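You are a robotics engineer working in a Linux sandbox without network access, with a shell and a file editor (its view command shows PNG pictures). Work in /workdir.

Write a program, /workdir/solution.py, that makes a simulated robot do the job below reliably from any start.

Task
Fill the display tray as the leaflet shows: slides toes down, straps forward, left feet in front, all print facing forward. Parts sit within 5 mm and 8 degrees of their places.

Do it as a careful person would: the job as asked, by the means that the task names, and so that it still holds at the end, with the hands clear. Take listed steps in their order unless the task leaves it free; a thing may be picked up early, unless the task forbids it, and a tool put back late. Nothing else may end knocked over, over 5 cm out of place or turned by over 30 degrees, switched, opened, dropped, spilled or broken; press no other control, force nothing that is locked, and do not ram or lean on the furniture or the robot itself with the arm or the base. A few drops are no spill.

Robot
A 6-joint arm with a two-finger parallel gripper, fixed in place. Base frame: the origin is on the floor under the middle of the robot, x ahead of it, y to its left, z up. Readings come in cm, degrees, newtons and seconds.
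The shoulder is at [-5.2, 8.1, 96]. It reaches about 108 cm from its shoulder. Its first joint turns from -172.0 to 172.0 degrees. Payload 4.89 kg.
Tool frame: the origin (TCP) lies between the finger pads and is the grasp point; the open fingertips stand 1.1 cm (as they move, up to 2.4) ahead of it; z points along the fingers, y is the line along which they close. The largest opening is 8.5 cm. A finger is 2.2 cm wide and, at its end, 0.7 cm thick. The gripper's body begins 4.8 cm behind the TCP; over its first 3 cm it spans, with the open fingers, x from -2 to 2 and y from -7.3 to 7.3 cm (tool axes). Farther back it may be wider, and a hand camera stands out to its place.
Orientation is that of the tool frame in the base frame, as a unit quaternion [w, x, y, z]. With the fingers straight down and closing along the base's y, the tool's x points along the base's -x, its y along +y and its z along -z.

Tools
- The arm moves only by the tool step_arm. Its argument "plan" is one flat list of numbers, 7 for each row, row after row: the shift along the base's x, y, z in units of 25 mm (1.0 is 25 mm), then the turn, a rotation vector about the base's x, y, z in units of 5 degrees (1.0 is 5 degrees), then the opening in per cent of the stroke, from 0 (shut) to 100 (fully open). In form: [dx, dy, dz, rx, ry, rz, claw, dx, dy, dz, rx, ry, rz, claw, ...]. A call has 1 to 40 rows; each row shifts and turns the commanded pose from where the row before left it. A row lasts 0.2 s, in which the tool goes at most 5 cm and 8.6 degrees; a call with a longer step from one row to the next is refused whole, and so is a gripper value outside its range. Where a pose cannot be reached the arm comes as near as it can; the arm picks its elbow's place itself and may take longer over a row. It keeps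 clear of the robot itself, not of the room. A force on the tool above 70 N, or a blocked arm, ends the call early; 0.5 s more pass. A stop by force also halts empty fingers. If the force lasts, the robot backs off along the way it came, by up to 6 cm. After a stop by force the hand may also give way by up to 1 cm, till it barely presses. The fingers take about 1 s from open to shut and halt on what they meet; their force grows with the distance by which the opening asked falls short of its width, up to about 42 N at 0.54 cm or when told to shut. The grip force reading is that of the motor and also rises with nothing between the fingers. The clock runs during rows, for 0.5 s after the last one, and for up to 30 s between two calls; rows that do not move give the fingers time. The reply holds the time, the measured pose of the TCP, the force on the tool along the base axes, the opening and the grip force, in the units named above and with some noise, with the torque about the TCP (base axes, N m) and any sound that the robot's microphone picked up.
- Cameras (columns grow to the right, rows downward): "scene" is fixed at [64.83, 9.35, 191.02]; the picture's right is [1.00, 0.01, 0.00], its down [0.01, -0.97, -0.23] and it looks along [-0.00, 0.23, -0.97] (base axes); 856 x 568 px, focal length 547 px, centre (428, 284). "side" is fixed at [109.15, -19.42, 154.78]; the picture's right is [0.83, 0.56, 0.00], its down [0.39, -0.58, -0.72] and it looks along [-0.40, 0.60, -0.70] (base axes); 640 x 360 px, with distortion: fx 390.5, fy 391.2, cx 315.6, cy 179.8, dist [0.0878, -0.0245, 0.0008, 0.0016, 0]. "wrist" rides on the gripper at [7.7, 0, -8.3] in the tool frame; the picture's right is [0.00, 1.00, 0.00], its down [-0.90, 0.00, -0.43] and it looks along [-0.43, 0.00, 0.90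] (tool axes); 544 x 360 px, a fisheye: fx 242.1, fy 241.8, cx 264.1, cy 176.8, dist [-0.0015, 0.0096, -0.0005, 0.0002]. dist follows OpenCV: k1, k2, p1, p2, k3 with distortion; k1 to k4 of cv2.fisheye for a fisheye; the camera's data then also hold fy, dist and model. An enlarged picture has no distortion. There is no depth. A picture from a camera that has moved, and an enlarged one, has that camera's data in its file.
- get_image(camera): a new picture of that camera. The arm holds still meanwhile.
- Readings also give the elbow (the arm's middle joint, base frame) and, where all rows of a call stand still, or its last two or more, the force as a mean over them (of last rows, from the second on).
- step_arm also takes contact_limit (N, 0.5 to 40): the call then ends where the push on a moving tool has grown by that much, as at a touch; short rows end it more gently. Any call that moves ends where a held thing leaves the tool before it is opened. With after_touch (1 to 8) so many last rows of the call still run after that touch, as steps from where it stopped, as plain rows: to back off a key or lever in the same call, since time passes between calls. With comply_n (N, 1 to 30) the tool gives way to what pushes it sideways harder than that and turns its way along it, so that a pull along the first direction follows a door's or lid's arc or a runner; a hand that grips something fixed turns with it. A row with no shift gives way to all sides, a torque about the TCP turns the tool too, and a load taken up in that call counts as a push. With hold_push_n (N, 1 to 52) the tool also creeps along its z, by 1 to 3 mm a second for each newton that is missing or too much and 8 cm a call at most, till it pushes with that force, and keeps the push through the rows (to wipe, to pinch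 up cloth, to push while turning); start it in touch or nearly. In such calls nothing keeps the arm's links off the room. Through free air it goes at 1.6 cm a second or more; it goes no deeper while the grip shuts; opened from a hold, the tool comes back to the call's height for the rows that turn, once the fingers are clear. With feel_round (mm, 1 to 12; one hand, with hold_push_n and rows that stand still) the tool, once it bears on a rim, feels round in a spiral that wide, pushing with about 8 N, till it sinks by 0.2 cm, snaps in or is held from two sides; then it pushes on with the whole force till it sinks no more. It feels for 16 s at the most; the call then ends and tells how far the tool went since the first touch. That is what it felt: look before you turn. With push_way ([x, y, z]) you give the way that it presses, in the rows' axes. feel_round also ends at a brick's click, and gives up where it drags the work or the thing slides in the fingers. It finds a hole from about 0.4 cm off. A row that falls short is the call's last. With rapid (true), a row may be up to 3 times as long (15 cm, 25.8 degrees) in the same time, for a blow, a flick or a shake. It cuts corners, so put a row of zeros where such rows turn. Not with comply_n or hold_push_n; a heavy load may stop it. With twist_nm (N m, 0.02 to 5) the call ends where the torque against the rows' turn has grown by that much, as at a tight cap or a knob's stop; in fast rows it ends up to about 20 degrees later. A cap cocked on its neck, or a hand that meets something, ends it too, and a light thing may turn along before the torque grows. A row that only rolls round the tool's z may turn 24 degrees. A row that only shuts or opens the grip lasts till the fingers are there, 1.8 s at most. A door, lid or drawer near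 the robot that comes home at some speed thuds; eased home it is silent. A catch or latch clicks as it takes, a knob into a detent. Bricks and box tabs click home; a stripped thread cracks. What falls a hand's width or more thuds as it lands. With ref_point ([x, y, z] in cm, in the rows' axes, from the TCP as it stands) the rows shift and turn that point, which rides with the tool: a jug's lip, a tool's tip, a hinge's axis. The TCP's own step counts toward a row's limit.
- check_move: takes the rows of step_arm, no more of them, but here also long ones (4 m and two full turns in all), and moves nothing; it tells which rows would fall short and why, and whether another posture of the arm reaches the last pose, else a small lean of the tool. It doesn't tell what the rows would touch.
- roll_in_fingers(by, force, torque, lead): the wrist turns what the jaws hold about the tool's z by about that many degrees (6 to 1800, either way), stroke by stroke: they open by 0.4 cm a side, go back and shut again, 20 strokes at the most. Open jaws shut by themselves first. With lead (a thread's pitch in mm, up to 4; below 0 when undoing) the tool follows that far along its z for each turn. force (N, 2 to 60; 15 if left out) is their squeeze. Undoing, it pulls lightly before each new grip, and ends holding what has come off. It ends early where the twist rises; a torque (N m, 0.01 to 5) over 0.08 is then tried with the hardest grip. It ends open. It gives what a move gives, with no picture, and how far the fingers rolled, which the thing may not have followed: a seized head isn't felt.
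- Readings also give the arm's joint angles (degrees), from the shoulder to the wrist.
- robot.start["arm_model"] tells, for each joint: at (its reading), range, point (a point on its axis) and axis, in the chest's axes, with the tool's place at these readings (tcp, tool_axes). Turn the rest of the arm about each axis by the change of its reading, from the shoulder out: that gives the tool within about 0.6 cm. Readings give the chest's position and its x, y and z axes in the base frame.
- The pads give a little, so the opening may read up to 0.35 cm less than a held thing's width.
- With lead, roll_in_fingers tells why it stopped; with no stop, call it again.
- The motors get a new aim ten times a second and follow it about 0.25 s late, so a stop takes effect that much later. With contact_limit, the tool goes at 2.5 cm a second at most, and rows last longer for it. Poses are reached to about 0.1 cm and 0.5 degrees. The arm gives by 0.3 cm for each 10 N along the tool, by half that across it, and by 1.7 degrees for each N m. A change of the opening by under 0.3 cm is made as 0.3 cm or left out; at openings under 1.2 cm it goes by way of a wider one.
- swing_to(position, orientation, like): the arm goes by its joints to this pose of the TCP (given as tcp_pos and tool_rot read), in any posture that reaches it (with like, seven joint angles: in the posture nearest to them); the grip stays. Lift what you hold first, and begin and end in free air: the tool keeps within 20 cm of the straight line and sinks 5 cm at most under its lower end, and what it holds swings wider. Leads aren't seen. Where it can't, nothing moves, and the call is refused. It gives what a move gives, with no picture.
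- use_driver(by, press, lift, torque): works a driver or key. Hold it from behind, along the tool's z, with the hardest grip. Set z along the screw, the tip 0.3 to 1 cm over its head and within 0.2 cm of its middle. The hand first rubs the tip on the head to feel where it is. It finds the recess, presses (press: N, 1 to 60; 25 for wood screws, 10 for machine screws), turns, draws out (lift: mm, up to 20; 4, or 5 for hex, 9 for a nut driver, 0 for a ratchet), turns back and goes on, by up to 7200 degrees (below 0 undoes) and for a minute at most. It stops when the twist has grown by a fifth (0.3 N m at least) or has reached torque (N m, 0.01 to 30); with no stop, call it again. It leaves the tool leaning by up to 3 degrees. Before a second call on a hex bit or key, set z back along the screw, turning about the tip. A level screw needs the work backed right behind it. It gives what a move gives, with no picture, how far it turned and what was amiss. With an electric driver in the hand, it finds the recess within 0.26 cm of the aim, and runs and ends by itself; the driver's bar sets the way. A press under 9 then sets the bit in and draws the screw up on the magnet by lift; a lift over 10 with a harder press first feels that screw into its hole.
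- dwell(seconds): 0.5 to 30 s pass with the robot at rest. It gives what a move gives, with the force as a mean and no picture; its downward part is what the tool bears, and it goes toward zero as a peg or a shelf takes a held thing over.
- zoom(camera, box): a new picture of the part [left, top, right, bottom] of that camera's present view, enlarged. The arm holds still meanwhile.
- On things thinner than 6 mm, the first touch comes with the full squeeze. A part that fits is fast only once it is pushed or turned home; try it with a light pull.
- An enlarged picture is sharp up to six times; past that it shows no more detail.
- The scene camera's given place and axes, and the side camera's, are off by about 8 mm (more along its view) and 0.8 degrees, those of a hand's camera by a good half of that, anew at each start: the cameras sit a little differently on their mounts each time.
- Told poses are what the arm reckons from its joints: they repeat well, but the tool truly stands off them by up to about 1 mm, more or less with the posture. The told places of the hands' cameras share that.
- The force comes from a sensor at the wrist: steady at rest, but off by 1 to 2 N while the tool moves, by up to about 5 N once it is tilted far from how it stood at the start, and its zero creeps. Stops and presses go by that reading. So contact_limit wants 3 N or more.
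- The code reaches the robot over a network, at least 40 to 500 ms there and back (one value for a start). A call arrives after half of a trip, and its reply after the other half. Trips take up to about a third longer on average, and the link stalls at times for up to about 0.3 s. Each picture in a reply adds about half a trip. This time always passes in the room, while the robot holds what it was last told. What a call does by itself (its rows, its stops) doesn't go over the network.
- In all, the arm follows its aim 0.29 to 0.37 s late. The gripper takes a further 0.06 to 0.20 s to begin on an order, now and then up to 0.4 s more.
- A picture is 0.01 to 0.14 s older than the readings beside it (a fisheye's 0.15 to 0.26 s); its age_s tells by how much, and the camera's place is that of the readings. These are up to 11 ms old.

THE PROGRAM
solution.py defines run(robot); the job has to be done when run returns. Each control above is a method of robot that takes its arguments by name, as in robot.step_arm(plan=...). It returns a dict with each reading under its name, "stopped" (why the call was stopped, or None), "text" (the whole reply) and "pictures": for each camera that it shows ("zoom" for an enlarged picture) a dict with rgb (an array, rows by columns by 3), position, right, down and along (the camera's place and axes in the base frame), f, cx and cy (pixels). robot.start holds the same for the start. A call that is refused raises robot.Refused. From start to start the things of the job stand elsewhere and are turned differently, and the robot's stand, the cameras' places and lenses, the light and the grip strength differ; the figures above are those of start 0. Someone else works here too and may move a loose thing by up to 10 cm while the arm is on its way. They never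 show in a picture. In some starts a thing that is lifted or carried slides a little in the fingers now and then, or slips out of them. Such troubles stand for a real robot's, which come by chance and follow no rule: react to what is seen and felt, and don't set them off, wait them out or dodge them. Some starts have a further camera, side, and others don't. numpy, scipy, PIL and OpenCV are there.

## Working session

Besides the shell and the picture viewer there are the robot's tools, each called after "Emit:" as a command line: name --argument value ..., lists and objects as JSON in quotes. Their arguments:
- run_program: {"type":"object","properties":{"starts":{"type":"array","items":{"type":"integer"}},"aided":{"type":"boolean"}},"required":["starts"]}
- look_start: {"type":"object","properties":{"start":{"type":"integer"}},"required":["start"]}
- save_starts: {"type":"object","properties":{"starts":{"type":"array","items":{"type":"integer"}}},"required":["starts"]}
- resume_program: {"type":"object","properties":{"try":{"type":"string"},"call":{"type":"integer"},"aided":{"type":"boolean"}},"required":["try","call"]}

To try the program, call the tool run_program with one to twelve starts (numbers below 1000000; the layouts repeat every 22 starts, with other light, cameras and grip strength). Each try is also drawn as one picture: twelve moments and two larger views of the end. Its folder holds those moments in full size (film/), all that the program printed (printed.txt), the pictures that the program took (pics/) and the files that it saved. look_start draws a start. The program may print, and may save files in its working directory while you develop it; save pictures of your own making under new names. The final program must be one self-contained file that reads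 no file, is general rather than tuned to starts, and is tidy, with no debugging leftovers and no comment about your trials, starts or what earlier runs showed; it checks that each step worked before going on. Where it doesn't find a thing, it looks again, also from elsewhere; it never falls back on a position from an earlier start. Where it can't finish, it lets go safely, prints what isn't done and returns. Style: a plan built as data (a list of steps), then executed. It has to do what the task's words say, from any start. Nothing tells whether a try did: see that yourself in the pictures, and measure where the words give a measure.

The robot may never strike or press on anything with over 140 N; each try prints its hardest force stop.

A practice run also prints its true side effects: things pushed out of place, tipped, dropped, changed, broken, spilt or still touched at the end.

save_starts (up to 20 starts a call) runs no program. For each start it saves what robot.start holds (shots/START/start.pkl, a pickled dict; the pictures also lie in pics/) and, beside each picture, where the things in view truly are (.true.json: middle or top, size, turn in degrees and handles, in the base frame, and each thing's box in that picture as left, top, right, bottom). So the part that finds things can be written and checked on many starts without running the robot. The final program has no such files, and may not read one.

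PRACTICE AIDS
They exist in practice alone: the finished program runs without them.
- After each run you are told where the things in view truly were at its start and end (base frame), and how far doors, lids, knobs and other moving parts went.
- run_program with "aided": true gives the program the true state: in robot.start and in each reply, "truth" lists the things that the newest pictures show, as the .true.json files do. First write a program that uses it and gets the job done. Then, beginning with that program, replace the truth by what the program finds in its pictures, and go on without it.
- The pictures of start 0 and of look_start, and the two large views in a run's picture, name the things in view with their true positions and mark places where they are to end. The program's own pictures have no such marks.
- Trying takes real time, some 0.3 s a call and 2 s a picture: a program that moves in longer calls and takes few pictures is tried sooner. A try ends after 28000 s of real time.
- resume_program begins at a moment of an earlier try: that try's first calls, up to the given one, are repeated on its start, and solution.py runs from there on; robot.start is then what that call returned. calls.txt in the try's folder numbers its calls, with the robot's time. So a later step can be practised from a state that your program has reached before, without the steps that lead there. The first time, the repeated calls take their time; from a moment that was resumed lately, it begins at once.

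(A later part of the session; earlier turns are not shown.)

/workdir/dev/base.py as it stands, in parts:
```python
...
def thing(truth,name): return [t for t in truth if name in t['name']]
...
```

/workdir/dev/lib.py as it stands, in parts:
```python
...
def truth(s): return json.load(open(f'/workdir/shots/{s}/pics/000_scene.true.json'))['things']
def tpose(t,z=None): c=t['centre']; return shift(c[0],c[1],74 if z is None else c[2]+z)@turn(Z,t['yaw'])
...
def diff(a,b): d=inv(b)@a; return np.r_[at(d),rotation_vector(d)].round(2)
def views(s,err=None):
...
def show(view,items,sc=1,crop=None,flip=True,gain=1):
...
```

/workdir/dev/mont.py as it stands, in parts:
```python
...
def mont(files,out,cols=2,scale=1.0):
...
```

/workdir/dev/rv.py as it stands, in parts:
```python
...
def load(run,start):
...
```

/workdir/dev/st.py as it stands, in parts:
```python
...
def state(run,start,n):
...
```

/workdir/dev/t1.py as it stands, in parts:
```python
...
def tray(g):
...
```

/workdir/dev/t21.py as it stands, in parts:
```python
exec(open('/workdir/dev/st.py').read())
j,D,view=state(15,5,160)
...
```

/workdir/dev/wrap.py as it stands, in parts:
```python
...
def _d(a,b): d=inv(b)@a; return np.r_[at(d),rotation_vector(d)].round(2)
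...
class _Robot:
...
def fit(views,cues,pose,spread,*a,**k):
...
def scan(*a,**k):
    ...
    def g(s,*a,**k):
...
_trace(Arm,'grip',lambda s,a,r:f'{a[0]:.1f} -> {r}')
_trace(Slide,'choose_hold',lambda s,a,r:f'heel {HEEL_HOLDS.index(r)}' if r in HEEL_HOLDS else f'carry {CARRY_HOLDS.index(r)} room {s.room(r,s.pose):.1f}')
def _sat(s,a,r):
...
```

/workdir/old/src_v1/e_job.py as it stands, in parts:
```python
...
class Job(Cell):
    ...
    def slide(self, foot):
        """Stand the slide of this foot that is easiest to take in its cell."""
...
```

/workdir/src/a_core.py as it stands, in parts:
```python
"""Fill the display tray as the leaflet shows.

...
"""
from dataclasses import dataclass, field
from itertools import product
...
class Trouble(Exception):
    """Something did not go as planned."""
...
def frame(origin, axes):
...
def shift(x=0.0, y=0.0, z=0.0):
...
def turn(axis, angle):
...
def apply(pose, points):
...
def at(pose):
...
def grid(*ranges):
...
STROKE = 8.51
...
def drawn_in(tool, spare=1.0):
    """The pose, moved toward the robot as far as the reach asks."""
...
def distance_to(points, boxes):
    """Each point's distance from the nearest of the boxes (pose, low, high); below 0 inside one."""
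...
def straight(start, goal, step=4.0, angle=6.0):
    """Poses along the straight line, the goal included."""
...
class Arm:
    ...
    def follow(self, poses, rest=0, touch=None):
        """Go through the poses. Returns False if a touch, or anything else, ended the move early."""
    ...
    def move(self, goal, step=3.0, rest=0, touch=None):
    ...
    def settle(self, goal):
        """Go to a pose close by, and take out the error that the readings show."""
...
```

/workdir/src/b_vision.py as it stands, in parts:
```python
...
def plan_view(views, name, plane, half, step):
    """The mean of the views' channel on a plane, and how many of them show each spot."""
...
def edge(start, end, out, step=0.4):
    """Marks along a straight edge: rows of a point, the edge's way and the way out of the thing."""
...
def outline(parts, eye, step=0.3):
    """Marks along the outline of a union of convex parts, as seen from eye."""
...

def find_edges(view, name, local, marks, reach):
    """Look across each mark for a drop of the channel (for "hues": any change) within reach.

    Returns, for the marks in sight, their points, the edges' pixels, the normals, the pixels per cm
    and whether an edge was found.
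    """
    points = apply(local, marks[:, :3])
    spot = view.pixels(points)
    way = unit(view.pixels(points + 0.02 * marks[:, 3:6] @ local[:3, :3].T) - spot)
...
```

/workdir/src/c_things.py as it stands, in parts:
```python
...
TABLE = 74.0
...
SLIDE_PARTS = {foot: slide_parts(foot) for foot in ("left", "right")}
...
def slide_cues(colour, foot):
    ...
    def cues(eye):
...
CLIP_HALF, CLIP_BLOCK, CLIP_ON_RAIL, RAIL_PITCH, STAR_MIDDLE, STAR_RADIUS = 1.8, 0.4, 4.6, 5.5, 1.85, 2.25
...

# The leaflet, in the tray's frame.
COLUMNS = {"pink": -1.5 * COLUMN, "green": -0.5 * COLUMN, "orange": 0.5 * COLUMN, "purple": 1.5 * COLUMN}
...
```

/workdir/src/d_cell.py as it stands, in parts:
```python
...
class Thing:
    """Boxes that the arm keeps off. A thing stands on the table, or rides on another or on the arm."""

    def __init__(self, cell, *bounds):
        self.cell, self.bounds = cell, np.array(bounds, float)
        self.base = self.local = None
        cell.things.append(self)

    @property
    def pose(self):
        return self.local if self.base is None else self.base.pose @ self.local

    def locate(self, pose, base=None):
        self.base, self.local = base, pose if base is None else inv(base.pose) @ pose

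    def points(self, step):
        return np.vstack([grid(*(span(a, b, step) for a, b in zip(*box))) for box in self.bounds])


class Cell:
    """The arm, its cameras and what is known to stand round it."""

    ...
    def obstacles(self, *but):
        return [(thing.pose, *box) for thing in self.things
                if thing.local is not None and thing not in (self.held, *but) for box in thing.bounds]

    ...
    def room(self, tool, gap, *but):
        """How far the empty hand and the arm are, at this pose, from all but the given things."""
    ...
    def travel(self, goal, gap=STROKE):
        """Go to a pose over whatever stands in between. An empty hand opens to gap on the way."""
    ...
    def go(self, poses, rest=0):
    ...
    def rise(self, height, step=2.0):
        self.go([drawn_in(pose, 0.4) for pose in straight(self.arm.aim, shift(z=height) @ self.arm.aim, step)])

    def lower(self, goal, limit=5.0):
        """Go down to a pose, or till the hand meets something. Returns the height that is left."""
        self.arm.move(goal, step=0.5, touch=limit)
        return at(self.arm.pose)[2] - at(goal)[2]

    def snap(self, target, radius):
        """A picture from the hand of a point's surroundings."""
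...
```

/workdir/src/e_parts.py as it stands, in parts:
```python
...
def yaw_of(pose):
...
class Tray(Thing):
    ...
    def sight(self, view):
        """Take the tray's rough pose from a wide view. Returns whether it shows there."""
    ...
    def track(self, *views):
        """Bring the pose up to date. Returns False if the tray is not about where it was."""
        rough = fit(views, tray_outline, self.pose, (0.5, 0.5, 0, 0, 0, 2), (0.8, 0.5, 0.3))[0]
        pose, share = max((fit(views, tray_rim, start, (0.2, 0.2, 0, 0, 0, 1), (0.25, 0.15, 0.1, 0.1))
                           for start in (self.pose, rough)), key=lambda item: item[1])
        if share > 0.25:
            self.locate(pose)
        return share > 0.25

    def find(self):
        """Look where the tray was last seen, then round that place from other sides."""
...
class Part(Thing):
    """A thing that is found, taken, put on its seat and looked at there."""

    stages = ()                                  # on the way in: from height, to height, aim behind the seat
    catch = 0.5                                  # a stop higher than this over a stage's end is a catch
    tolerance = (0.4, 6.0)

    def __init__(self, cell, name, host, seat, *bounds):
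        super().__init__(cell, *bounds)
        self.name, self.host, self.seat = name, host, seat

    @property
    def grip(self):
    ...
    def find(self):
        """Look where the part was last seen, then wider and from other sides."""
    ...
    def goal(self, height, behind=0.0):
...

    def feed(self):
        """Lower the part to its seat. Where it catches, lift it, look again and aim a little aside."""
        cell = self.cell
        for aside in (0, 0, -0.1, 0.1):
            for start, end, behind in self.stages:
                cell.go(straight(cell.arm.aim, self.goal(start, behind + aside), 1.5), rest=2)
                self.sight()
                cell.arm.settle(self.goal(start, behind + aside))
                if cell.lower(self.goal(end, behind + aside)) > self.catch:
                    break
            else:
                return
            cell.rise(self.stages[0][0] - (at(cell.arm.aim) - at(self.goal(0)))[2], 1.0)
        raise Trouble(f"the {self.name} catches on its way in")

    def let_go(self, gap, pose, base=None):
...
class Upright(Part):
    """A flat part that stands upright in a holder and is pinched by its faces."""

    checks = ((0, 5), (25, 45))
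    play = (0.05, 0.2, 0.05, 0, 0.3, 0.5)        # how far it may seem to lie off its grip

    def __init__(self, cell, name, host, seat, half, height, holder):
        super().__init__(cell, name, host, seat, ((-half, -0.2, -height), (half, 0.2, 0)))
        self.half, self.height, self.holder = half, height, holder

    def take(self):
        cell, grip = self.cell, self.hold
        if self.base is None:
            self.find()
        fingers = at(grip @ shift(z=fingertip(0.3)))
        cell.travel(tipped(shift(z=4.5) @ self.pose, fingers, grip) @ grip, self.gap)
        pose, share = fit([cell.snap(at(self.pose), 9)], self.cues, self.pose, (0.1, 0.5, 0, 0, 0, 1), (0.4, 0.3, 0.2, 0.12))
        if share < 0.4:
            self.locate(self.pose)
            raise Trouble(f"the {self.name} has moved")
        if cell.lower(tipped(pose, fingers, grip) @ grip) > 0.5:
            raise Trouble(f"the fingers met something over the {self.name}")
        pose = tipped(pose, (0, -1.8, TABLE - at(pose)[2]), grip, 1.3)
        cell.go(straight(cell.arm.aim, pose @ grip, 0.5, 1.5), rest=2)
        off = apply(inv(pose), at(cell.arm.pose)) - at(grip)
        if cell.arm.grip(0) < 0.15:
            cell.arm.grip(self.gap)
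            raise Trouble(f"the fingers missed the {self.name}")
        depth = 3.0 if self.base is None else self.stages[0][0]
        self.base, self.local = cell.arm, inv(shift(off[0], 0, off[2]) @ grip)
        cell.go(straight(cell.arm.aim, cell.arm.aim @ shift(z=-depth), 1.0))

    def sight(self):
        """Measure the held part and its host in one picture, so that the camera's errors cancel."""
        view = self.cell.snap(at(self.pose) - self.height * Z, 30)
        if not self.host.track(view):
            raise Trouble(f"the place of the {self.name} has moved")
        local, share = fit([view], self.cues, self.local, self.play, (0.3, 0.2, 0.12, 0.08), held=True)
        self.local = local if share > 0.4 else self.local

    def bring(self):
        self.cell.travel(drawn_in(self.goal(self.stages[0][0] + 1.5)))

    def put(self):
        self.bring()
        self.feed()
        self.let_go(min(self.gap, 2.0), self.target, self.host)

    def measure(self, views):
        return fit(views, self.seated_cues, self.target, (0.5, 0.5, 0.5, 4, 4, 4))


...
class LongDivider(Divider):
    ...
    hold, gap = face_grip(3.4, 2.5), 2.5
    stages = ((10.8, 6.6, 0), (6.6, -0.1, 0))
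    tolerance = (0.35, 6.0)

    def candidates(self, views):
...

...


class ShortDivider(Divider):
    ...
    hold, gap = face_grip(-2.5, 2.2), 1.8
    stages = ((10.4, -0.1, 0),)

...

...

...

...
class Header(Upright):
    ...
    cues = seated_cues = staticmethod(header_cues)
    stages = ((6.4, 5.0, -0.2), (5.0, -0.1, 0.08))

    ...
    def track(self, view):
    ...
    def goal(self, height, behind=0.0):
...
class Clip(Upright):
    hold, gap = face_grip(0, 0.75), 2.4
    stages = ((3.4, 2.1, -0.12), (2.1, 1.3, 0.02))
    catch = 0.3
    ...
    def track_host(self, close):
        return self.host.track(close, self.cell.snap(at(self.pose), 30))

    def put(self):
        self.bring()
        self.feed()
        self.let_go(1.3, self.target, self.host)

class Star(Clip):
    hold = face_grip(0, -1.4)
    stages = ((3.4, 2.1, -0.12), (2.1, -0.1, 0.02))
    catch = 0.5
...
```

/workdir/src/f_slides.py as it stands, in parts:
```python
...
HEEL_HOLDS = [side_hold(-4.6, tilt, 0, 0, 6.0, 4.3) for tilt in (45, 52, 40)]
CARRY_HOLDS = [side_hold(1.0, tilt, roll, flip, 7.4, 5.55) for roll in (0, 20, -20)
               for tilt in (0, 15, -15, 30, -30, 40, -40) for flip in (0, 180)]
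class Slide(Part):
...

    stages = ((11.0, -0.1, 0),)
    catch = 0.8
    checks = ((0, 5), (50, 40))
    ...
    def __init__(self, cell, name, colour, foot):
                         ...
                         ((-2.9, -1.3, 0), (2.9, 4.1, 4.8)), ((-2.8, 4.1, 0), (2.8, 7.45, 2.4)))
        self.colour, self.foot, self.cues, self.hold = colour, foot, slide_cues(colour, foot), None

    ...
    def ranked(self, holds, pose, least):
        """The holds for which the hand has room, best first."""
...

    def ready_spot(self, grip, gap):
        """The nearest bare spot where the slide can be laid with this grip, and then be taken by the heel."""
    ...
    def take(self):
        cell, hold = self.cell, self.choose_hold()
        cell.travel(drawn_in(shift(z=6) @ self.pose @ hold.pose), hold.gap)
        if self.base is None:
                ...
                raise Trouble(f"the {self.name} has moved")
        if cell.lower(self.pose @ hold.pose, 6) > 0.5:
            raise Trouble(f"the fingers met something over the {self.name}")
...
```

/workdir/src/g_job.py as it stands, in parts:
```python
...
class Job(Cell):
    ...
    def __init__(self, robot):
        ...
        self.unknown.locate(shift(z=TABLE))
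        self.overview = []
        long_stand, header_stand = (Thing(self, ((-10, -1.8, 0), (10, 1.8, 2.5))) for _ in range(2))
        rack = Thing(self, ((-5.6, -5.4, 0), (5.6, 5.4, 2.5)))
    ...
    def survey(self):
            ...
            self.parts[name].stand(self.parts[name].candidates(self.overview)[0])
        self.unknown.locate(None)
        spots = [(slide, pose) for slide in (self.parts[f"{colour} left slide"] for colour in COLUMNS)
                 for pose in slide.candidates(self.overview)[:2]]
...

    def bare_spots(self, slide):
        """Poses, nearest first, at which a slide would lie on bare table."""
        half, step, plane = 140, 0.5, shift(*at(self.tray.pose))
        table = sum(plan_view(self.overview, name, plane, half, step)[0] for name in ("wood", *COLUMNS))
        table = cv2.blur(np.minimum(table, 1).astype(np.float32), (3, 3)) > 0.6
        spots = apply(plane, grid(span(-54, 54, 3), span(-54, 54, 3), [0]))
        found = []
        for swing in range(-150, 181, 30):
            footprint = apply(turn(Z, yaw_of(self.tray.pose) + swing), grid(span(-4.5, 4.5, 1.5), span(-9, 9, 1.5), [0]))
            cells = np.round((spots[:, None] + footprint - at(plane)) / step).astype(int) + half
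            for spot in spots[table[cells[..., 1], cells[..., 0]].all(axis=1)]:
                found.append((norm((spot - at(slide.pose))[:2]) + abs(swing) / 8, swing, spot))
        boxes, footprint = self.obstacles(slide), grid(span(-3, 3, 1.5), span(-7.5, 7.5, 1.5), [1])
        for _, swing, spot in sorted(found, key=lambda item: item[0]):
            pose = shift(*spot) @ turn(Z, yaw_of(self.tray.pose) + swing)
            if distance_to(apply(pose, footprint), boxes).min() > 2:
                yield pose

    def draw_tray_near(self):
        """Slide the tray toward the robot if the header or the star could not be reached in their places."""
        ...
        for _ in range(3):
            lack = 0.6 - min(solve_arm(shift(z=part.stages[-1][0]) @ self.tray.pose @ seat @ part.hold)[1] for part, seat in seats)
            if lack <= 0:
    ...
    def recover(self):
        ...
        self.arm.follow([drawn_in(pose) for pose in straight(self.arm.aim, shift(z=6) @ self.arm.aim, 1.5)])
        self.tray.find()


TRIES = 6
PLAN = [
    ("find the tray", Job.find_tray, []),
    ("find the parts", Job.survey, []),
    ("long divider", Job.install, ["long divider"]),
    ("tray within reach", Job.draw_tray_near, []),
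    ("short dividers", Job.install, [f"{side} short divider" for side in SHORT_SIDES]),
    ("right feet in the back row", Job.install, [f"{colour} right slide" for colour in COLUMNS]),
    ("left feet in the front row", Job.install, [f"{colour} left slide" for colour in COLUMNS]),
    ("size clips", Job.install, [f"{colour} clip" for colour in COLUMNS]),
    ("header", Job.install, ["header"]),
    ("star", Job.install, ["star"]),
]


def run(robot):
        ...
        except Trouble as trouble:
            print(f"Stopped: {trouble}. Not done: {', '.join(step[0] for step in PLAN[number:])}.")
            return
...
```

View /workdir/v/a.png

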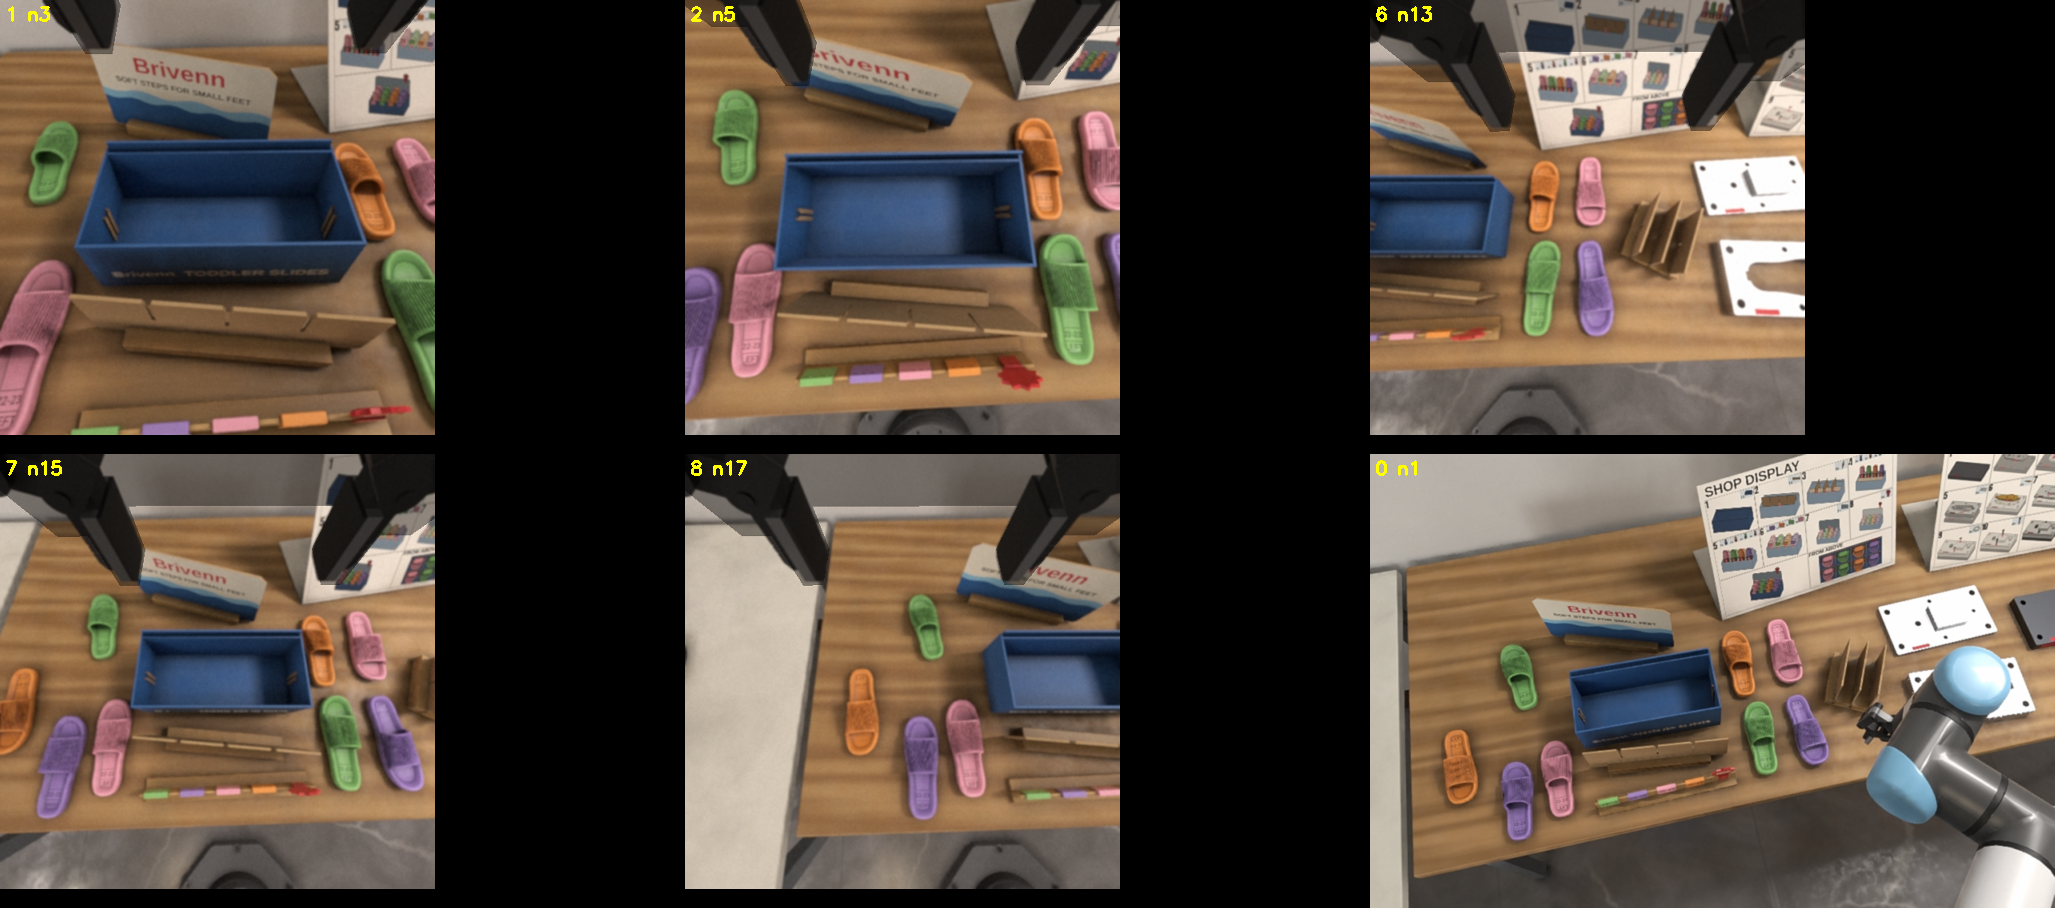

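```bash
cd /workdir && cp -r src old/src_v2 && python3 - <<'E'
import re
def sub(f,a,b,cnt=1):
    s=open(f).read(); assert s.count(a)>=1,(f,a); open(f,'w').write(s.replace(a,b) if cnt==0 else s.replace(a,b,cnt))
# vision: occlusion
sub('src/b_vision.py','def find_edges(','''def unhidden(marks, eye, boxes):
    """The marks whose line of sight passes none of the boxes."""
    clear = np.ones(len(marks), bool)
    for pose, low, high in boxes:
        start, end = apply(inv(pose), marks[:, :3]), apply(inv(pose), eye)
        times = (np.array([low, high])[:, None] - start) / (end - start + 1e-9)
        clear &= np.maximum(times.min(0).max(1), 0) > np.minimum(times.max(0).min(1), 1)
    return marks[clear]


def find_edges(''')
sub('src/c_things.py','''# The leaflet, in the tray's frame.''','''CLIP_FACE = np.vstack([edge((-1.7, -0.35, -3), (1.7, -0.35, -3), -Z, 0.12)]
                      + [edge((side * CLIP_HALF, -0.35, -0.7), (side * CLIP_HALF, -0.35, -2.9), side * X, 0.12)
                         for side in (-1, 1)])

# The leaflet leans back from the middle of its lower edge.
LEAFLET_BOUNDS = [((-22.5, 0.55 * z - 0.5, 0), (22.5, 24, z + 4)) for z in range(0, 25, 4)]
LEAFLET_PATTERN = [("wood", 0, -21, 21, -2.5, -0.5, 1), ("grey", 0, -21, 21, 0.5, 2.5, 1), ("wood", 9, -20, 20, 4, 6, -1),
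                   ("wood", 0, -26, -22.5, -1, 2, 0.4), ("grey", 0, -21, -18, 0.5, 2.5, 0.4)]

# What the leaflet shows, in the tray's frame.''')
sub('src/d_cell.py','''    def lower(self, goal, limit=5.0):
        """Go down to a pose, or till the hand meets something. Returns the height that is left."""
        self.arm.move(goal, step=0.5, touch=limit)
        return at(self.arm.pose)[2] - at(goal)[2]
''','''    def lower(self, *goals, limit=5.0):
        """Go down through the poses, or till the hand meets something. Returns the height that is left."""
        legs = zip((self.arm.aim, *goals), goals)
        self.arm.follow([pose for leg in legs for pose in straight(*leg, 0.5)], rest=2, touch=limit)
        return at(self.arm.pose)[2] - at(goals[-1])[2]
''')
sub('src/d_cell.py','''    def points(self, step):''','''    def boxes(self, seen_from=np.eye(4)):
        return [(inv(seen_from) @ self.pose, *box) for box in self.bounds]

    def points(self, step):''')
sub('src/d_cell.py','''        return [(thing.pose, *box) for thing in self.things
                if thing.local is not None and thing not in (self.held, *but) for box in thing.bounds]''','''        return [box for thing in self.things if thing.local is not None and thing not in (self.held, *but)
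                for box in thing.boxes()]''')
f='src/e_parts.py'
sub(f,'''        rough = fit(views, tray_outline, self.pose, (0.5, 0.5, 0, 0, 0, 2), (0.8, 0.5, 0.3))[0]
        pose, share = max((fit(views, tray_rim, start, (0.2, 0.2, 0, 0, 0, 1), (0.25, 0.15, 0.1, 0.1))
                           for start in (self.pose, rough)), key=lambda item: item[1])
        if share > 0.25:
            self.locate(pose)
        return share > 0.25
''','''        boxes = [box for thing in self.cell.things if thing.base in (self, self.cell.arm) for box in thing.boxes(self.pose)]

        def shown(cues):
            return lambda eye: [(name, unhidden(marks, eye, boxes)) for name, marks in cues(eye)]

        rough = fit(views, shown(tray_outline), self.pose, (0.5, 0.5, 0, 0, 0, 2), (0.8, 0.5, 0.3))[0]
        pose, share = max((fit(views, shown(tray_rim), start, (0.2, 0.2, 0, 0, 0, 1), (0.25, 0.15, 0.1, 0.1))
                           for start in (self.pose, rough)), key=lambda item: item[1])
        if share > 0.3:
            self.locate(pose)
        return share > 0.3
''')
sub(f,'''    stages = ()                                  # on the way in: from height, to height, aim behind the seat
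''','''    stages = ()                                  # paths of (height over the seat, aim behind it), each after a look
''')
sub(f,'''            for start, end, behind in self.stages:
                cell.go(straight(cell.arm.aim, self.goal(start, behind + aside), 1.5), rest=2)
                self.sight()
                cell.arm.settle(self.goal(start, behind + aside))
                if cell.lower(self.goal(end, behind + aside)) > self.catch:
                    break
            else:
                return
            cell.rise(self.stages[0][0] - (at(cell.arm.aim) - at(self.goal(0)))[2], 1.0)
''','''            for stage in self.stages:
                self.align()
                start, *path = (self.goal(height, behind + aside) for height, behind in stage)
                cell.arm.settle(start)
                if cell.lower(*path) > self.catch:
                    break
            else:
                return
            cell.rise((at(self.entry) - at(cell.arm.aim))[2], 1.0)
''')
sub(f,'''    def feed(self):''','''    @property
    def entry(self):
        return self.goal(*self.stages[0][0])

    def bring(self):
        self.cell.travel(drawn_in(self.entry, 0.5))

    def put(self):
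        self.bring()
        self.feed()
        self.let_go(self.release, self.target, self.host)

    def feed(self):''')
sub(f,'''    def bring(self):
        self.cell.travel(drawn_in(self.goal(self.stages[0][0] + 1.5)))

    def put(self):
        self.bring()
        self.feed()
        self.let_go(min(self.gap, 2.0), self.target, self.host)

''','')
sub(f,'''
    def put(self):
        self.bring()
        self.feed()
        self.let_go(1.3, self.target, self.host)
''','')
sub(f,'''    checks = ((0, 5), (25, 45))
''','''    checks = ((0, 5), (25, 45))
    release = 1.8
''')
sub(f,"else self.stages[0][0]\n","else self.stages[0][0][0]\n")
sub(f,'''    def sight(self):
        """Measure the held''','''    def align(self):
        """Measure the held''')
sub(f,'''    def sight(self):
        close =''','''    def align(self):
        close =''')
sub(f,"stages = ((10.8, 6.6, 0), (6.6, -0.1, 0))","stages = ([(11.4, 0), (6.6, 0)], [(6.6, 0), (-0.1, 0)])")
sub(f,"stages = ((10.4, -0.1, 0),)","stages = ([(11.4, 0), (-0.1, 0)],)")
sub(f,"stages = ((6.4, 5.0, -0.2), (5.0, -0.1, 0.08))","stages = ([(6.4, -0.2), (5.0, -0.2)], [(5.0, 0.08), (-0.1, 0.08)])")
sub(f,"stages = ((3.4, 2.1, -0.12), (2.1, 1.3, 0.02))","stages = ([(3.4, -0.12), (2.1, -0.12)], [(2.1, 0.02), (1.3, 0.02)])\n    checks, release = ((0, 50),), 1.3")
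sub(f,"stages = ((3.4, 2.1, -0.12), (2.1, -0.1, 0.02))","stages = ([(3.4, -0.12), (2.1, -0.12)], [(2.1, 0.02), (-0.1, 0.02)])\n    checks, measure = Upright.checks, Upright.measure")
sub(f,'''self.cell.snap(at(self.pose), 30))
''','''self.cell.snap(at(self.pose), 30))

    def measure(self, views):
        return fit(views, lambda eye: [(self.colour, CLIP_FACE)], self.target, (0.7, 0, 0.7, 0, 4, 0),
                   (1.4, 0.8, 0.5, 0.3, 0.2, 0.12))
''')
sub('src/d_cell.py','''self.go([drawn_in(pose, 0.4) for pose in straight(self.arm.aim, shift(z=height) @ self.arm.aim, step)])''','''self.go([drawn_in(pose, 0.4) for pose in straight(self.arm.aim, shift(z=height) @ self.arm.aim, step)], rest=2)''')
sub('src/g_job.py','shift(z=part.stages[-1][0])','shift(z=part.stages[-1][0][0])')
f='src/f_slides.py'
sub(f,"stages = ((11.0, -0.1, 0),)\n    catch = 0.8","stages = ([(16, -0.35), (4, -0.35), (1.8, -0.05), (-0.1, -0.05)],)\n    catch, release = 0.8, 5.8")
s=open(f).read()
a=s.index('    def ready_spot('); b=s.index('    def take(self)')
s=s[:a]+'''    def spot_for(self, hold, next_holds):
        """The nearest bare spot where the slide can be laid with one hold, and then be taken with another."""
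        for spot in self.cell.bare_spots(self):
            if self.room(hold, spot) > 0.8 and any(all(self.room(other, spot @ turn(Z, swing)) > 1.2 for swing in (-5, 5))
                                                   for other in next_holds):
                return spot

    def choose_hold(self):
        """The hold, and the spot to lay the slide on if it can't go to the tray with that hold."""
        if self.base is self.host:
            return HEEL_HOLDS[0], None
        self.find()
        for hold in self.ranked(HEEL_HOLDS, self.pose, 0.5):
            return hold, None
        for least, next_holds in product((0.3, -0.3), (HEEL_HOLDS[:1], CARRY_HOLDS[:2])):
            for hold in self.ranked(CARRY_HOLDS, self.pose, least):
                spot = self.spot_for(hold, next_holds)
                if spot is not None:
                    return hold, spot
        raise Trouble(f"the hand has no room to take the {self.name}")

'''+s[b:]
s=s.replace('''        cell, hold = self.cell, self.choose_hold()
''','''        cell, (hold, self.spot) = self.cell, self.choose_hold()
''').replace('cell.lower(self.pose @ hold.pose, 6)','cell.lower(self.pose @ hold.pose, limit=6)')
s=s.replace("self.colour, self.foot, self.cues, self.hold = colour, foot, slide_cues(colour, foot), None","self.colour, self.foot, self.cues = colour, foot, slide_cues(colour, foot)\n        self.hold = self.spot = None")
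a=s.index('    def sight(self)'); b=s.index('    def measure(self')
s=s[:a]+'''    def sight(self, radius=12):
        """Measure how the slide, squeezed as it is, lies in the fingers. Returns the view."""
        view = self.cell.snap(apply(self.pose, (0, 1 + radius - 12, 2)), radius)
        squeeze = self.grip @ np.diag([1, self.cell.arm.width / self.hold.width, 1, 1]) @ self.local
        parts = [apply(squeeze, part) for part in SLIDE_PARTS[self.foot]]
        local, share = fit([view], lambda eye: [(self.colour, outline(parts, eye))], self.local,
                           (0.2, 0.6, 0.05, 4, 1, 2), held=True)
        self.local = local if share > 0.5 else self.local
        return view

    def align(self):
        if not self.host.track(self.sight(20)):
            raise Trouble(f"the place of the {self.name} has moved")

    def put(self):
        if self.spot is None:
            return super().put()
        self.cell.travel(drawn_in(shift(z=5) @ self.spot @ self.grip, 0.5))
        self.sight()
        self.cell.lower(shift(z=0.05) @ self.spot @ self.grip, limit=4)
        self.let_go(self.hold.gap, self.spot)

'''+s[b:]
open(f,'w').write(s)
f='src/g_job.py'
s=open(f).read()
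a=s.index('    def bare_spots('); b=s.index('    def draw_tray_near')
s=s[:a]+'''    def bare_spots(self, slide):
        """Poses, nearest first, at which a slide would lie on bare table."""
        half, step, centre = 120, 0.5, at(self.tray.pose)
        table = sum(plan_view(self.overview, name, shift(*centre), half, step)[0] for name in ("wood", *COLUMNS))
        taken = cv2.blur(np.minimum(table, 1).astype(np.float32), (3, 3)) < 0.6
        points = centre + step * (grid(range(2 * half + 1), range(2 * half + 1), [half + 1])[:, [1, 0, 2]] - half)
        taken |= distance_to(points, self.obstacles(slide)).reshape(taken.shape) < 0.6
        spots = []
        for swing in range(-165, 181, 15):
            footprint = np.zeros((41, 41), np.uint8)
            cv2.fillConvexPoly(footprint, np.int32(cv2.boxPoints(((20.5, 20.5), (7 / step, 16.5 / step), yaw_of(self.tray.pose) + swing))), 1)
            bare = cv2.dilate(taken.astype(np.uint8), footprint, borderValue=1)[::4, ::4] == 0
            for point in points.reshape(*taken.shape, 3)[::4, ::4][bare]:
                pose = shift(*point[:2], TABLE) @ turn(Z, yaw_of(self.tray.pose) + swing)
                spots.append((norm(at(pose) - at(slide.pose)) + abs(swing) / 8, pose))
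        return [pose for _, pose in sorted(spots, key=lambda item: item[0])]

'''+s[b:]
s=s.replace('''        self.overview = []
''','''        self.leaflet = Thing(self, *LEAFLET_BOUNDS)
        self.overview = []
''')
s=s.replace('''        self.unknown.locate(None)
''','''        yaws = yaw_of(self.tray.pose) + np.arange(-24, 25, 3)
        self.leaflet.locate(scan(self.overview, LEAFLET_PATTERN, apply(self.tray.pose, (36, 22, 0)), 20, yaws, 0.5)[0][1])
        self.unknown.locate(None)
''')
s=s.replace('''        self.tray.find()


TRIES''','''        self.tray.find()

    def give_up(self):
        """Set down whatever the fingers hold, on bare table, and lift the hand clear."""
        part = self.held
        if part:
            lowest = apply(part.pose, part.points(3))[:, 2].min()
            way = next((at(spot) - at(part.pose) for spot in self.bare_spots(part)), np.zeros(3))
            with suppress(Trouble):
                self.travel(drawn_in(shift(*way[:2], TABLE + 4 - lowest) @ self.arm.aim))
            self.lower(shift(z=TABLE - apply(part.pose, part.points(3))[:, 2].min()) @ self.arm.aim)
            part.locate(part.pose)
            self.arm.grip(STROKE)
        with suppress(Trouble):
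            self.rise(10)


TRIES''')
s=s.replace('''            print(f"Stopped''','''            job.give_up()
            print(f"Stopped''')
open(f,'w').write(s)
sub('src/a_core.py','from dataclasses','from contextlib import suppress\nfrom dataclasses')
sub('src/f_slides.py','''    def spot_for(self, hold, next_holds):
        """The nearest bare spot where the slide can be laid with one hold, and then be taken with another."""
        for spot in self.cell.bare_spots(self):
            if self.room(hold, spot) > 0.8 and any(all(self.room(other, spot @ turn(Z, swing)) > 1.2 for swing in (-5, 5))
                                                   for other in next_holds):
                return spot

''','''    def suits(self, spot, holds):
        return any(all(self.room(hold, spot @ turn(Z, swing)) > 1.2 for swing in (-5, 5)) for hold in holds)

''')
sub('src/f_slides.py','''        for least, next_holds in product((0.3, -0.3), (HEEL_HOLDS[:1], CARRY_HOLDS[:2])):
            for hold in self.ranked(CARRY_HOLDS, self.pose, least):
                spot = self.spot_for(hold, next_holds)
                if spot is not None:
                    return hold, spot
''','''        bare = self.cell.bare_spots(self)
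        for least, next_holds in product((0.3, -0.3), (HEEL_HOLDS[:1], CARRY_HOLDS[:2])):
            spots = [spot for spot in bare if self.suits(spot, next_holds)]
            for hold, spot in product(self.ranked(CARRY_HOLDS, self.pose, least), spots):
                if self.room(hold, spot) > 0.8:
                    return hold, spot
''')
sub('dev/wrap.py',"lambda s,a,r:f'heel {HEEL_HOLDS.index(r)}' if r in HEEL_HOLDS else f'carry {CARRY_HOLDS.index(r)} room {s.room(r,s.pose):.1f}')","lambda s,a,r:f'heel {HEEL_HOLDS.index(r[0])}' if r[1] is None else f'carry {CARRY_HOLDS.index(r[0])} room {s.room(r[0],s.pose):.1f} to {_d(r[1],s.cell.tray.pose)[[0,1,5]]}')")
E
cat > dev/t24.py <<'E'
exec(open('/workdir/dev/st.py').read())
ims=[]
for st in (5,1,3):
    D,view=load(15,st)
    V=[view(k) for k in range(1,9)]; tray=D['views'][8]['tray']
    yaws = yaw_of(tray) + np.arange(-24, 25, 3)
    t=time.time(); r=scan(V, LEAFLET_PATTERN, apply(tray, (36, 22, 0)), 20, yaws, 0.5,2); print(st,[(round(a,2),diff(b,tray)[[0,1,5]]) for a,b in r],time.time()-t)
    v=view(0); ims.append(cv2.resize(show(v,[(lambda e:[('',np.vstack([edge((-21.5,0,0),(21.5,0,0),Z),edge((-21.5,14.5,25.5),(21.5,14.5,25.5),Z)]))],r[0][1])]),None,fx=.5,fy=.5))
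for st in STARTS:
    W=views(st); V=W['tray']+[v for k in W if k not in('tray','scene') for v in W[k]][:0]
    if st==1: print({k:len(W[k]) for k in W})
    V=W['tray']+W.get('survey',[]); tray=tpose(th(truth(st),'display tray')[0]); yaws = yaw_of(tray) + np.arange(-24, 25, 3)
    r=scan(V, LEAFLET_PATTERN, apply(tray, (36, 22, 0)), 20, yaws, 0.5,2); print(st,[(round(a,2),diff(b,tray)[[0,1,5]]) for a,b in r])
    v=W['scene'][0]; ims.append(cv2.resize(show(v,[(lambda e:[('',np.vstack([edge((-21.5,0,0),(21.5,0,0),Z,.1),edge((-21.5,14.5,25.5),(21.5,14.5,25.5),Z,.1)]))],r[0][1])]),None,fx=.5,fy=.5))
mont(ims,'v/a.png',4)
E
python3 dev/t24.py
```

```text
5 [(2.48, array([40.26, 20.65,  9.  ])), (2.29, array([43.72, 21.2 ,  9.  ]))] 0.2574188709259033
1 [(1.96, array([ 30.66,  18.53, -12.  ])), (1.9, array([34.31, 17.71, -9.  ]))] 0.18180489540100098
3 [(2.45, array([43.7 , 16.09, -3.  ])), (2.23, array([47., 16., -0.]))] 0.13221454620361328
{'tray': 5, 'left': 1, 'right': 1, 'scene': 1, 'short': 3, 'long': 3, 'rail': 2, 'header': 2, 'purple left': 1, 'orange right': 1, 'pink right': 1, 'green right': 1, 'orange left': 1, 'pink left': 1}
1 [(2.01, array([45.47, 16.48, -6.  ])), (2.01, array([33.32, 17.87, -9.  ]))]
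2 [(2.17, array([40.5, 16.5,  0. ])), (2.14, array([44. , 16.5,  0. ]))]
3 [(2.37, array([43.23, 16.61, -3.  ])), (2.22, array([47., 17.,  0.]))]
6 [(2.47, array([36.55, 21.03,  3.  ])), (2.31, array([56.05, 22.6 ,  6.  ]))]
7 [(2.52, array([43., 16., -0.])), (2.33, array([46. , 15.5, -0. ]))]
9 [(2.09, array([54.45, 11.02, -3.  ])), (2.07, array([39.48, 12.08, -6.  ]))]
12 [(2.4, array([ 29.61,  20.8 , -12.  ])), (2.19, array([33.22, 20.42, -9.  ]))]
16 [(2.27, array([34.27, 19.3 ,  6.  ])), (2.14, array([37.75, 19.67,  6.  ]))]
```

View /workdir/v/a.png

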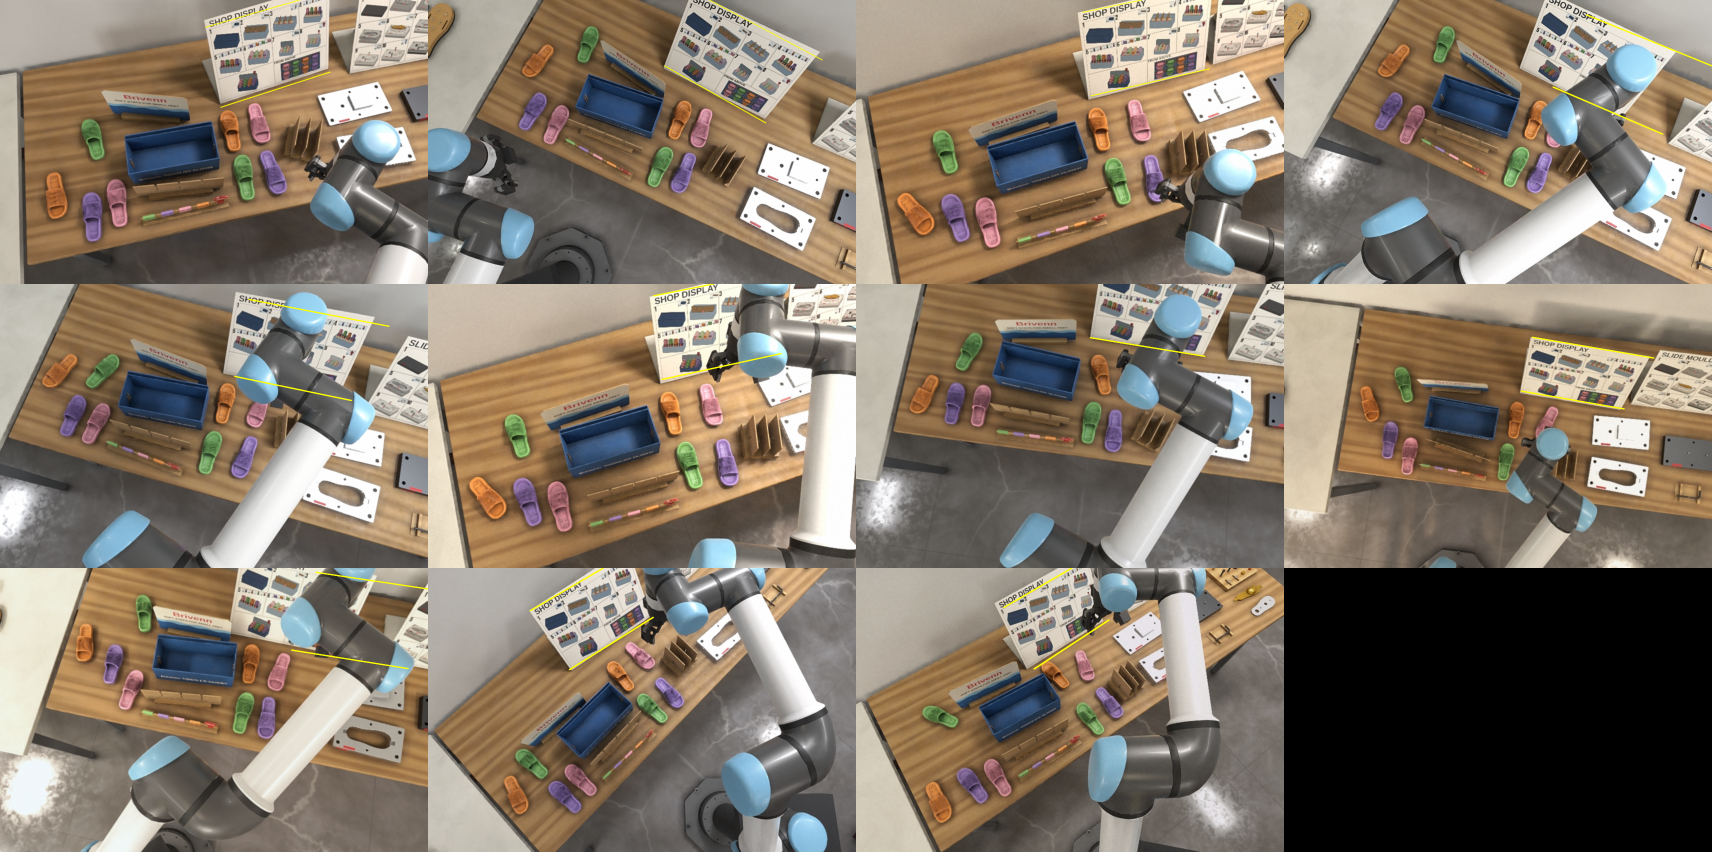

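```bash
cd /workdir && python3 - <<'E'
f='src/c_things.py'; s=open(f).read()
s=s.replace('''("wood", 0, -26, -22.5, -1, 2, 0.4), ("grey", 0, -21, -18, 0.5, 2.5, 0.4)]''','''("grey", 0, -30, -22.5, 0.5, 2.5, -0.7), ("grey", 0, -21, -17, 0.5, 2.5, 0.4)]''')
open(f,'w').write(s)
E
cat > dev/t24.py <<'E'
exec(open('/workdir/dev/st.py').read())
for st in (5,1,3):
    D,view=load(15,st)
    V=[view(k) for k in range(1,9)]; tray=D['views'][8]['tray']
    yaws = yaw_of(tray) + np.arange(-24, 25, 3)
    t=time.time(); r=scan(V, LEAFLET_PATTERN, apply(tray, (36, 22, 0)), 20, yaws, 0.5,2); print(st,[(round(a,2),diff(b,tray)[[0,1,5]]) for a,b in r],time.time()-t)
for st in STARTS:
    W=views(st)
    V=W['tray']+W['left']+W['right']; tray=tpose(th(truth(st),'display tray')[0]); yaws = yaw_of(tray) + np.arange(-24, 25, 3)
    r=scan(V, LEAFLET_PATTERN, apply(tray, (36, 22, 0)), 20, yaws, 0.5,2); print(st,[(round(a,2),diff(b,tray)[[0,1,5]]) for a,b in r])
E
python3 dev/t24.py
cat > dev/t25.py <<'E'
exec(open('/workdir/dev/st.py').read())
import re
_f=fit; last=[None]
def fit(*a,**k):
    r=_f(*a,**k); last[0]=r[1]; return r
for st in (1,3):
  ns=sorted(int(f[-8:-4]) for f in glob.glob(f'runs/015_start{st}/state_*'))
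  for n0,n1 in list(zip(ns,ns[1:]+[9999]))[7::2]:
    j,D,view=state(15,st,n0); T0=j.tray.pose
    seen=set()
    for f in D['fits']:
        if n0<f['n']<=n1 and f['who'].startswith('track') and tuple(f['views']) not in seen and 'star' not in f['part']:
            seen.add(tuple(f['views'])); V=[view(k) for k in f['views']]; P=j.parts[f['part']]
            old=[g for g in D['fits'] if g['views']==f['views'] and g['who']==f['who']]; o=max(old[1:],key=lambda g:g['share'])
            tt=th(V[0].m['truth'],'display tray'); tt=tpose(tt[0]) if tt else None
            j.tray.locate(V[0].m['tray']); keep=P.base,P.local
            if 'sits' in f['who']: P.locate(P.target,P.host)
            ok=j.tray.track(*V)
            if tt is not None: print(st,f['part'][:12].ljust(12),f['who'][6:12].ljust(6),'old',diff(o['pose'],tt)[[0,1,5]],round(o['share'],2),'new',diff(j.tray.pose,tt)[[0,1,5]],round(last[0],2),end=' ')
            if 'clip' in f['part'] and 'sits' in f['who']:
                j.tray.track(V[1]); p,sh=P.measure(V[1:]); print('clip',diff(p,P.target)[[0,2,4]],round(sh,2),end='')
            print(); P.base,P.local=keep
E
python3 dev/t25.py
```

```text
5 [(2.06, array([39.77, 20.57,  9.  ])), (1.8, array([42.65, 21.54,  9.  ]))] 0.19362616539001465
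1 [(1.53, array([ 30.01,  18.95, -15.  ])), (1.38, array([ 34.09,  17.81, -12.  ]))] 0.1534121036529541
3 [(1.94, array([43.7 , 16.09, -3.  ])), (1.66, array([47.2 , 15.91, -3.  ]))] 0.15099334716796875
1 [(1.46, array([ 30.01,  18.95, -15.  ])), (1.4, array([ 32.53,  32.25, -15.  ]))]
2 [(1.55, array([38. , 16.5,  0. ])), (1.5, array([16., 42.,  0.]))]
3 [(1.87, array([43.5, 17. ,  0. ])), (1.66, array([46.5, 16.5,  0. ]))]
6 [(2.09, array([35.55, 20.98,  3.  ])), (1.86, array([38.58, 20.63,  3.  ]))]
7 [(2.14, array([42.5, 16. , -0. ])), (1.87, array([39.5, 15.5, -0. ]))]
9 [(1.58, array([36.  , 12.49, -3.  ])), (1.55, array([32.51, 12.67, -3.  ]))]
12 [(1.87, array([ 29.12,  20.91, -12.  ])), (1.62, array([ 32.16,  20.77, -12.  ]))]
16 [(1.85, array([32.78, 19.15,  6.  ])), (1.64, array([29.3 , 18.78,  6.  ]))]
1 orange right find   old [ 0.01 -0.07 -0.71] 0.68 new [ 0.01 -0.07 -0.7 ] 0.74 
1 orange right sits   old [-0.08  0.02 -0.63] 0.65 new [-0.08  0.02 -0.63] 0.83 
1 purple left  find   old [ 0.02 -0.02 -0.66] 0.64 new [ 0.02 -0.01 -0.65] 0.76 
1 purple left  sits   old [-0.03  0.13 -0.64] 0.54 new [-0.03  0.13 -0.66] 0.75 
1 orange left  find   old [ 0.01 -0.03 -0.67] 0.59 new [ 0.01 -0.03 -0.66] 0.75 
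1 orange left  sits   old [-0.06 -0.03 -0.96] 0.58 new [-0.05 -0.03 -0.97] 0.72 
1 green clip   track_ old [ 0.11 -0.05 -1.26] 0.51 new [ 0.11 -0.05 -1.23] 0.54 
1 green clip   track_ old [ 0.12 -0.02 -1.26] 0.56 new [ 0.12 -0.02 -1.28] 0.56 
1 green clip   sits   old [ 0.   -0.12 -0.47] 0.45 new [-0.03 -0.13 -0.42] 0.73 clip [ 0.22  0.05 -0.06] 1.0
1 purple clip  track_ old [ 0.11  0.15 -1.04] 0.43 new [ 0.1   0.15 -1.03] 0.78 
1 purple clip  track_ old [ 0.15  0.16 -1.09] 0.34 new [ 0.14  0.16 -1.02] 0.65 
1 purple clip  sits   old [-0.    0.03 -1.06] 0.37 new [-0.01  0.03 -1.08] 0.65 clip [ 0.   -0.09 -0.07] 0.89
3 orange right find   old [0.08 0.05 0.59] 0.66 new [0.08 0.05 0.62] 0.74 
3 orange right sits   old [0.07 0.04 0.65] 0.66 new [0.07 0.04 0.64] 0.84 
3 purple left  find   old [0.12 0.05 0.6 ] 0.63 new [0.11 0.06 0.62] 0.77 
3 purple left  sits   old [0.05 0.   0.66] 0.56 new [ 0.05 -0.    0.65] 0.84 
3 orange left  find   old [0.1  0.05 0.6 ] 0.58 new [0.1  0.05 0.62] 0.73 
3 orange left  sits   old [0.07 0.02 0.61] 0.6 new [0.07 0.02 0.61] 0.75 
3 green clip   track_ old [-0.03  0.01  0.51] 0.54 new [-0.03  0.01  0.55] 0.54 
3 green clip   track_ old [-0.   -0.03  0.47] 0.51 new [-0.   -0.03  0.44] 0.44 
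3 green clip   sits   old [-0.02  0.05  0.4 ] 0.48 new [-0.03  0.04  0.39] 0.76 clip [ 0.1  -0.02  0.23] 0.94
3 purple clip  track_ old [ 0.07 -0.01  0.47] 0.43 new [ 0.06 -0.01  0.47] 0.73 
3 purple clip  track_ old [-0.04 -0.02  0.48] 0.37 new [-0.04 -0.03  0.54] 0.62 
3 purple clip  sits   old [ 0.02  0.04 -0.25] 0.37 new [ 0.    0.03 -0.26] 0.63 clip [ 0.23 -0.07 -0.23] 0.72
3 purple clip  find   old [ 0.01  0.09 -0.21] 0.58 new [-0.01  0.08 -0.22] 0.71 
3 purple clip  find   old [ 0.03  0.09 -0.25] 0.58 new [ 0.01  0.09 -0.23] 0.7 
3 purple clip  find   old [ 0.03  0.07 -0.22] 0.59 new [ 0.02  0.07 -0.26] 0.72 
3 purple clip  find   old [ 0.05  0.11 -0.23] 0.59 new [ 0.05  0.1  -0.24] 0.72 
3 purple clip  find   old [ 0.03  0.1  -0.26] 0.59 new [ 0.02  0.09 -0.23] 0.72 
```

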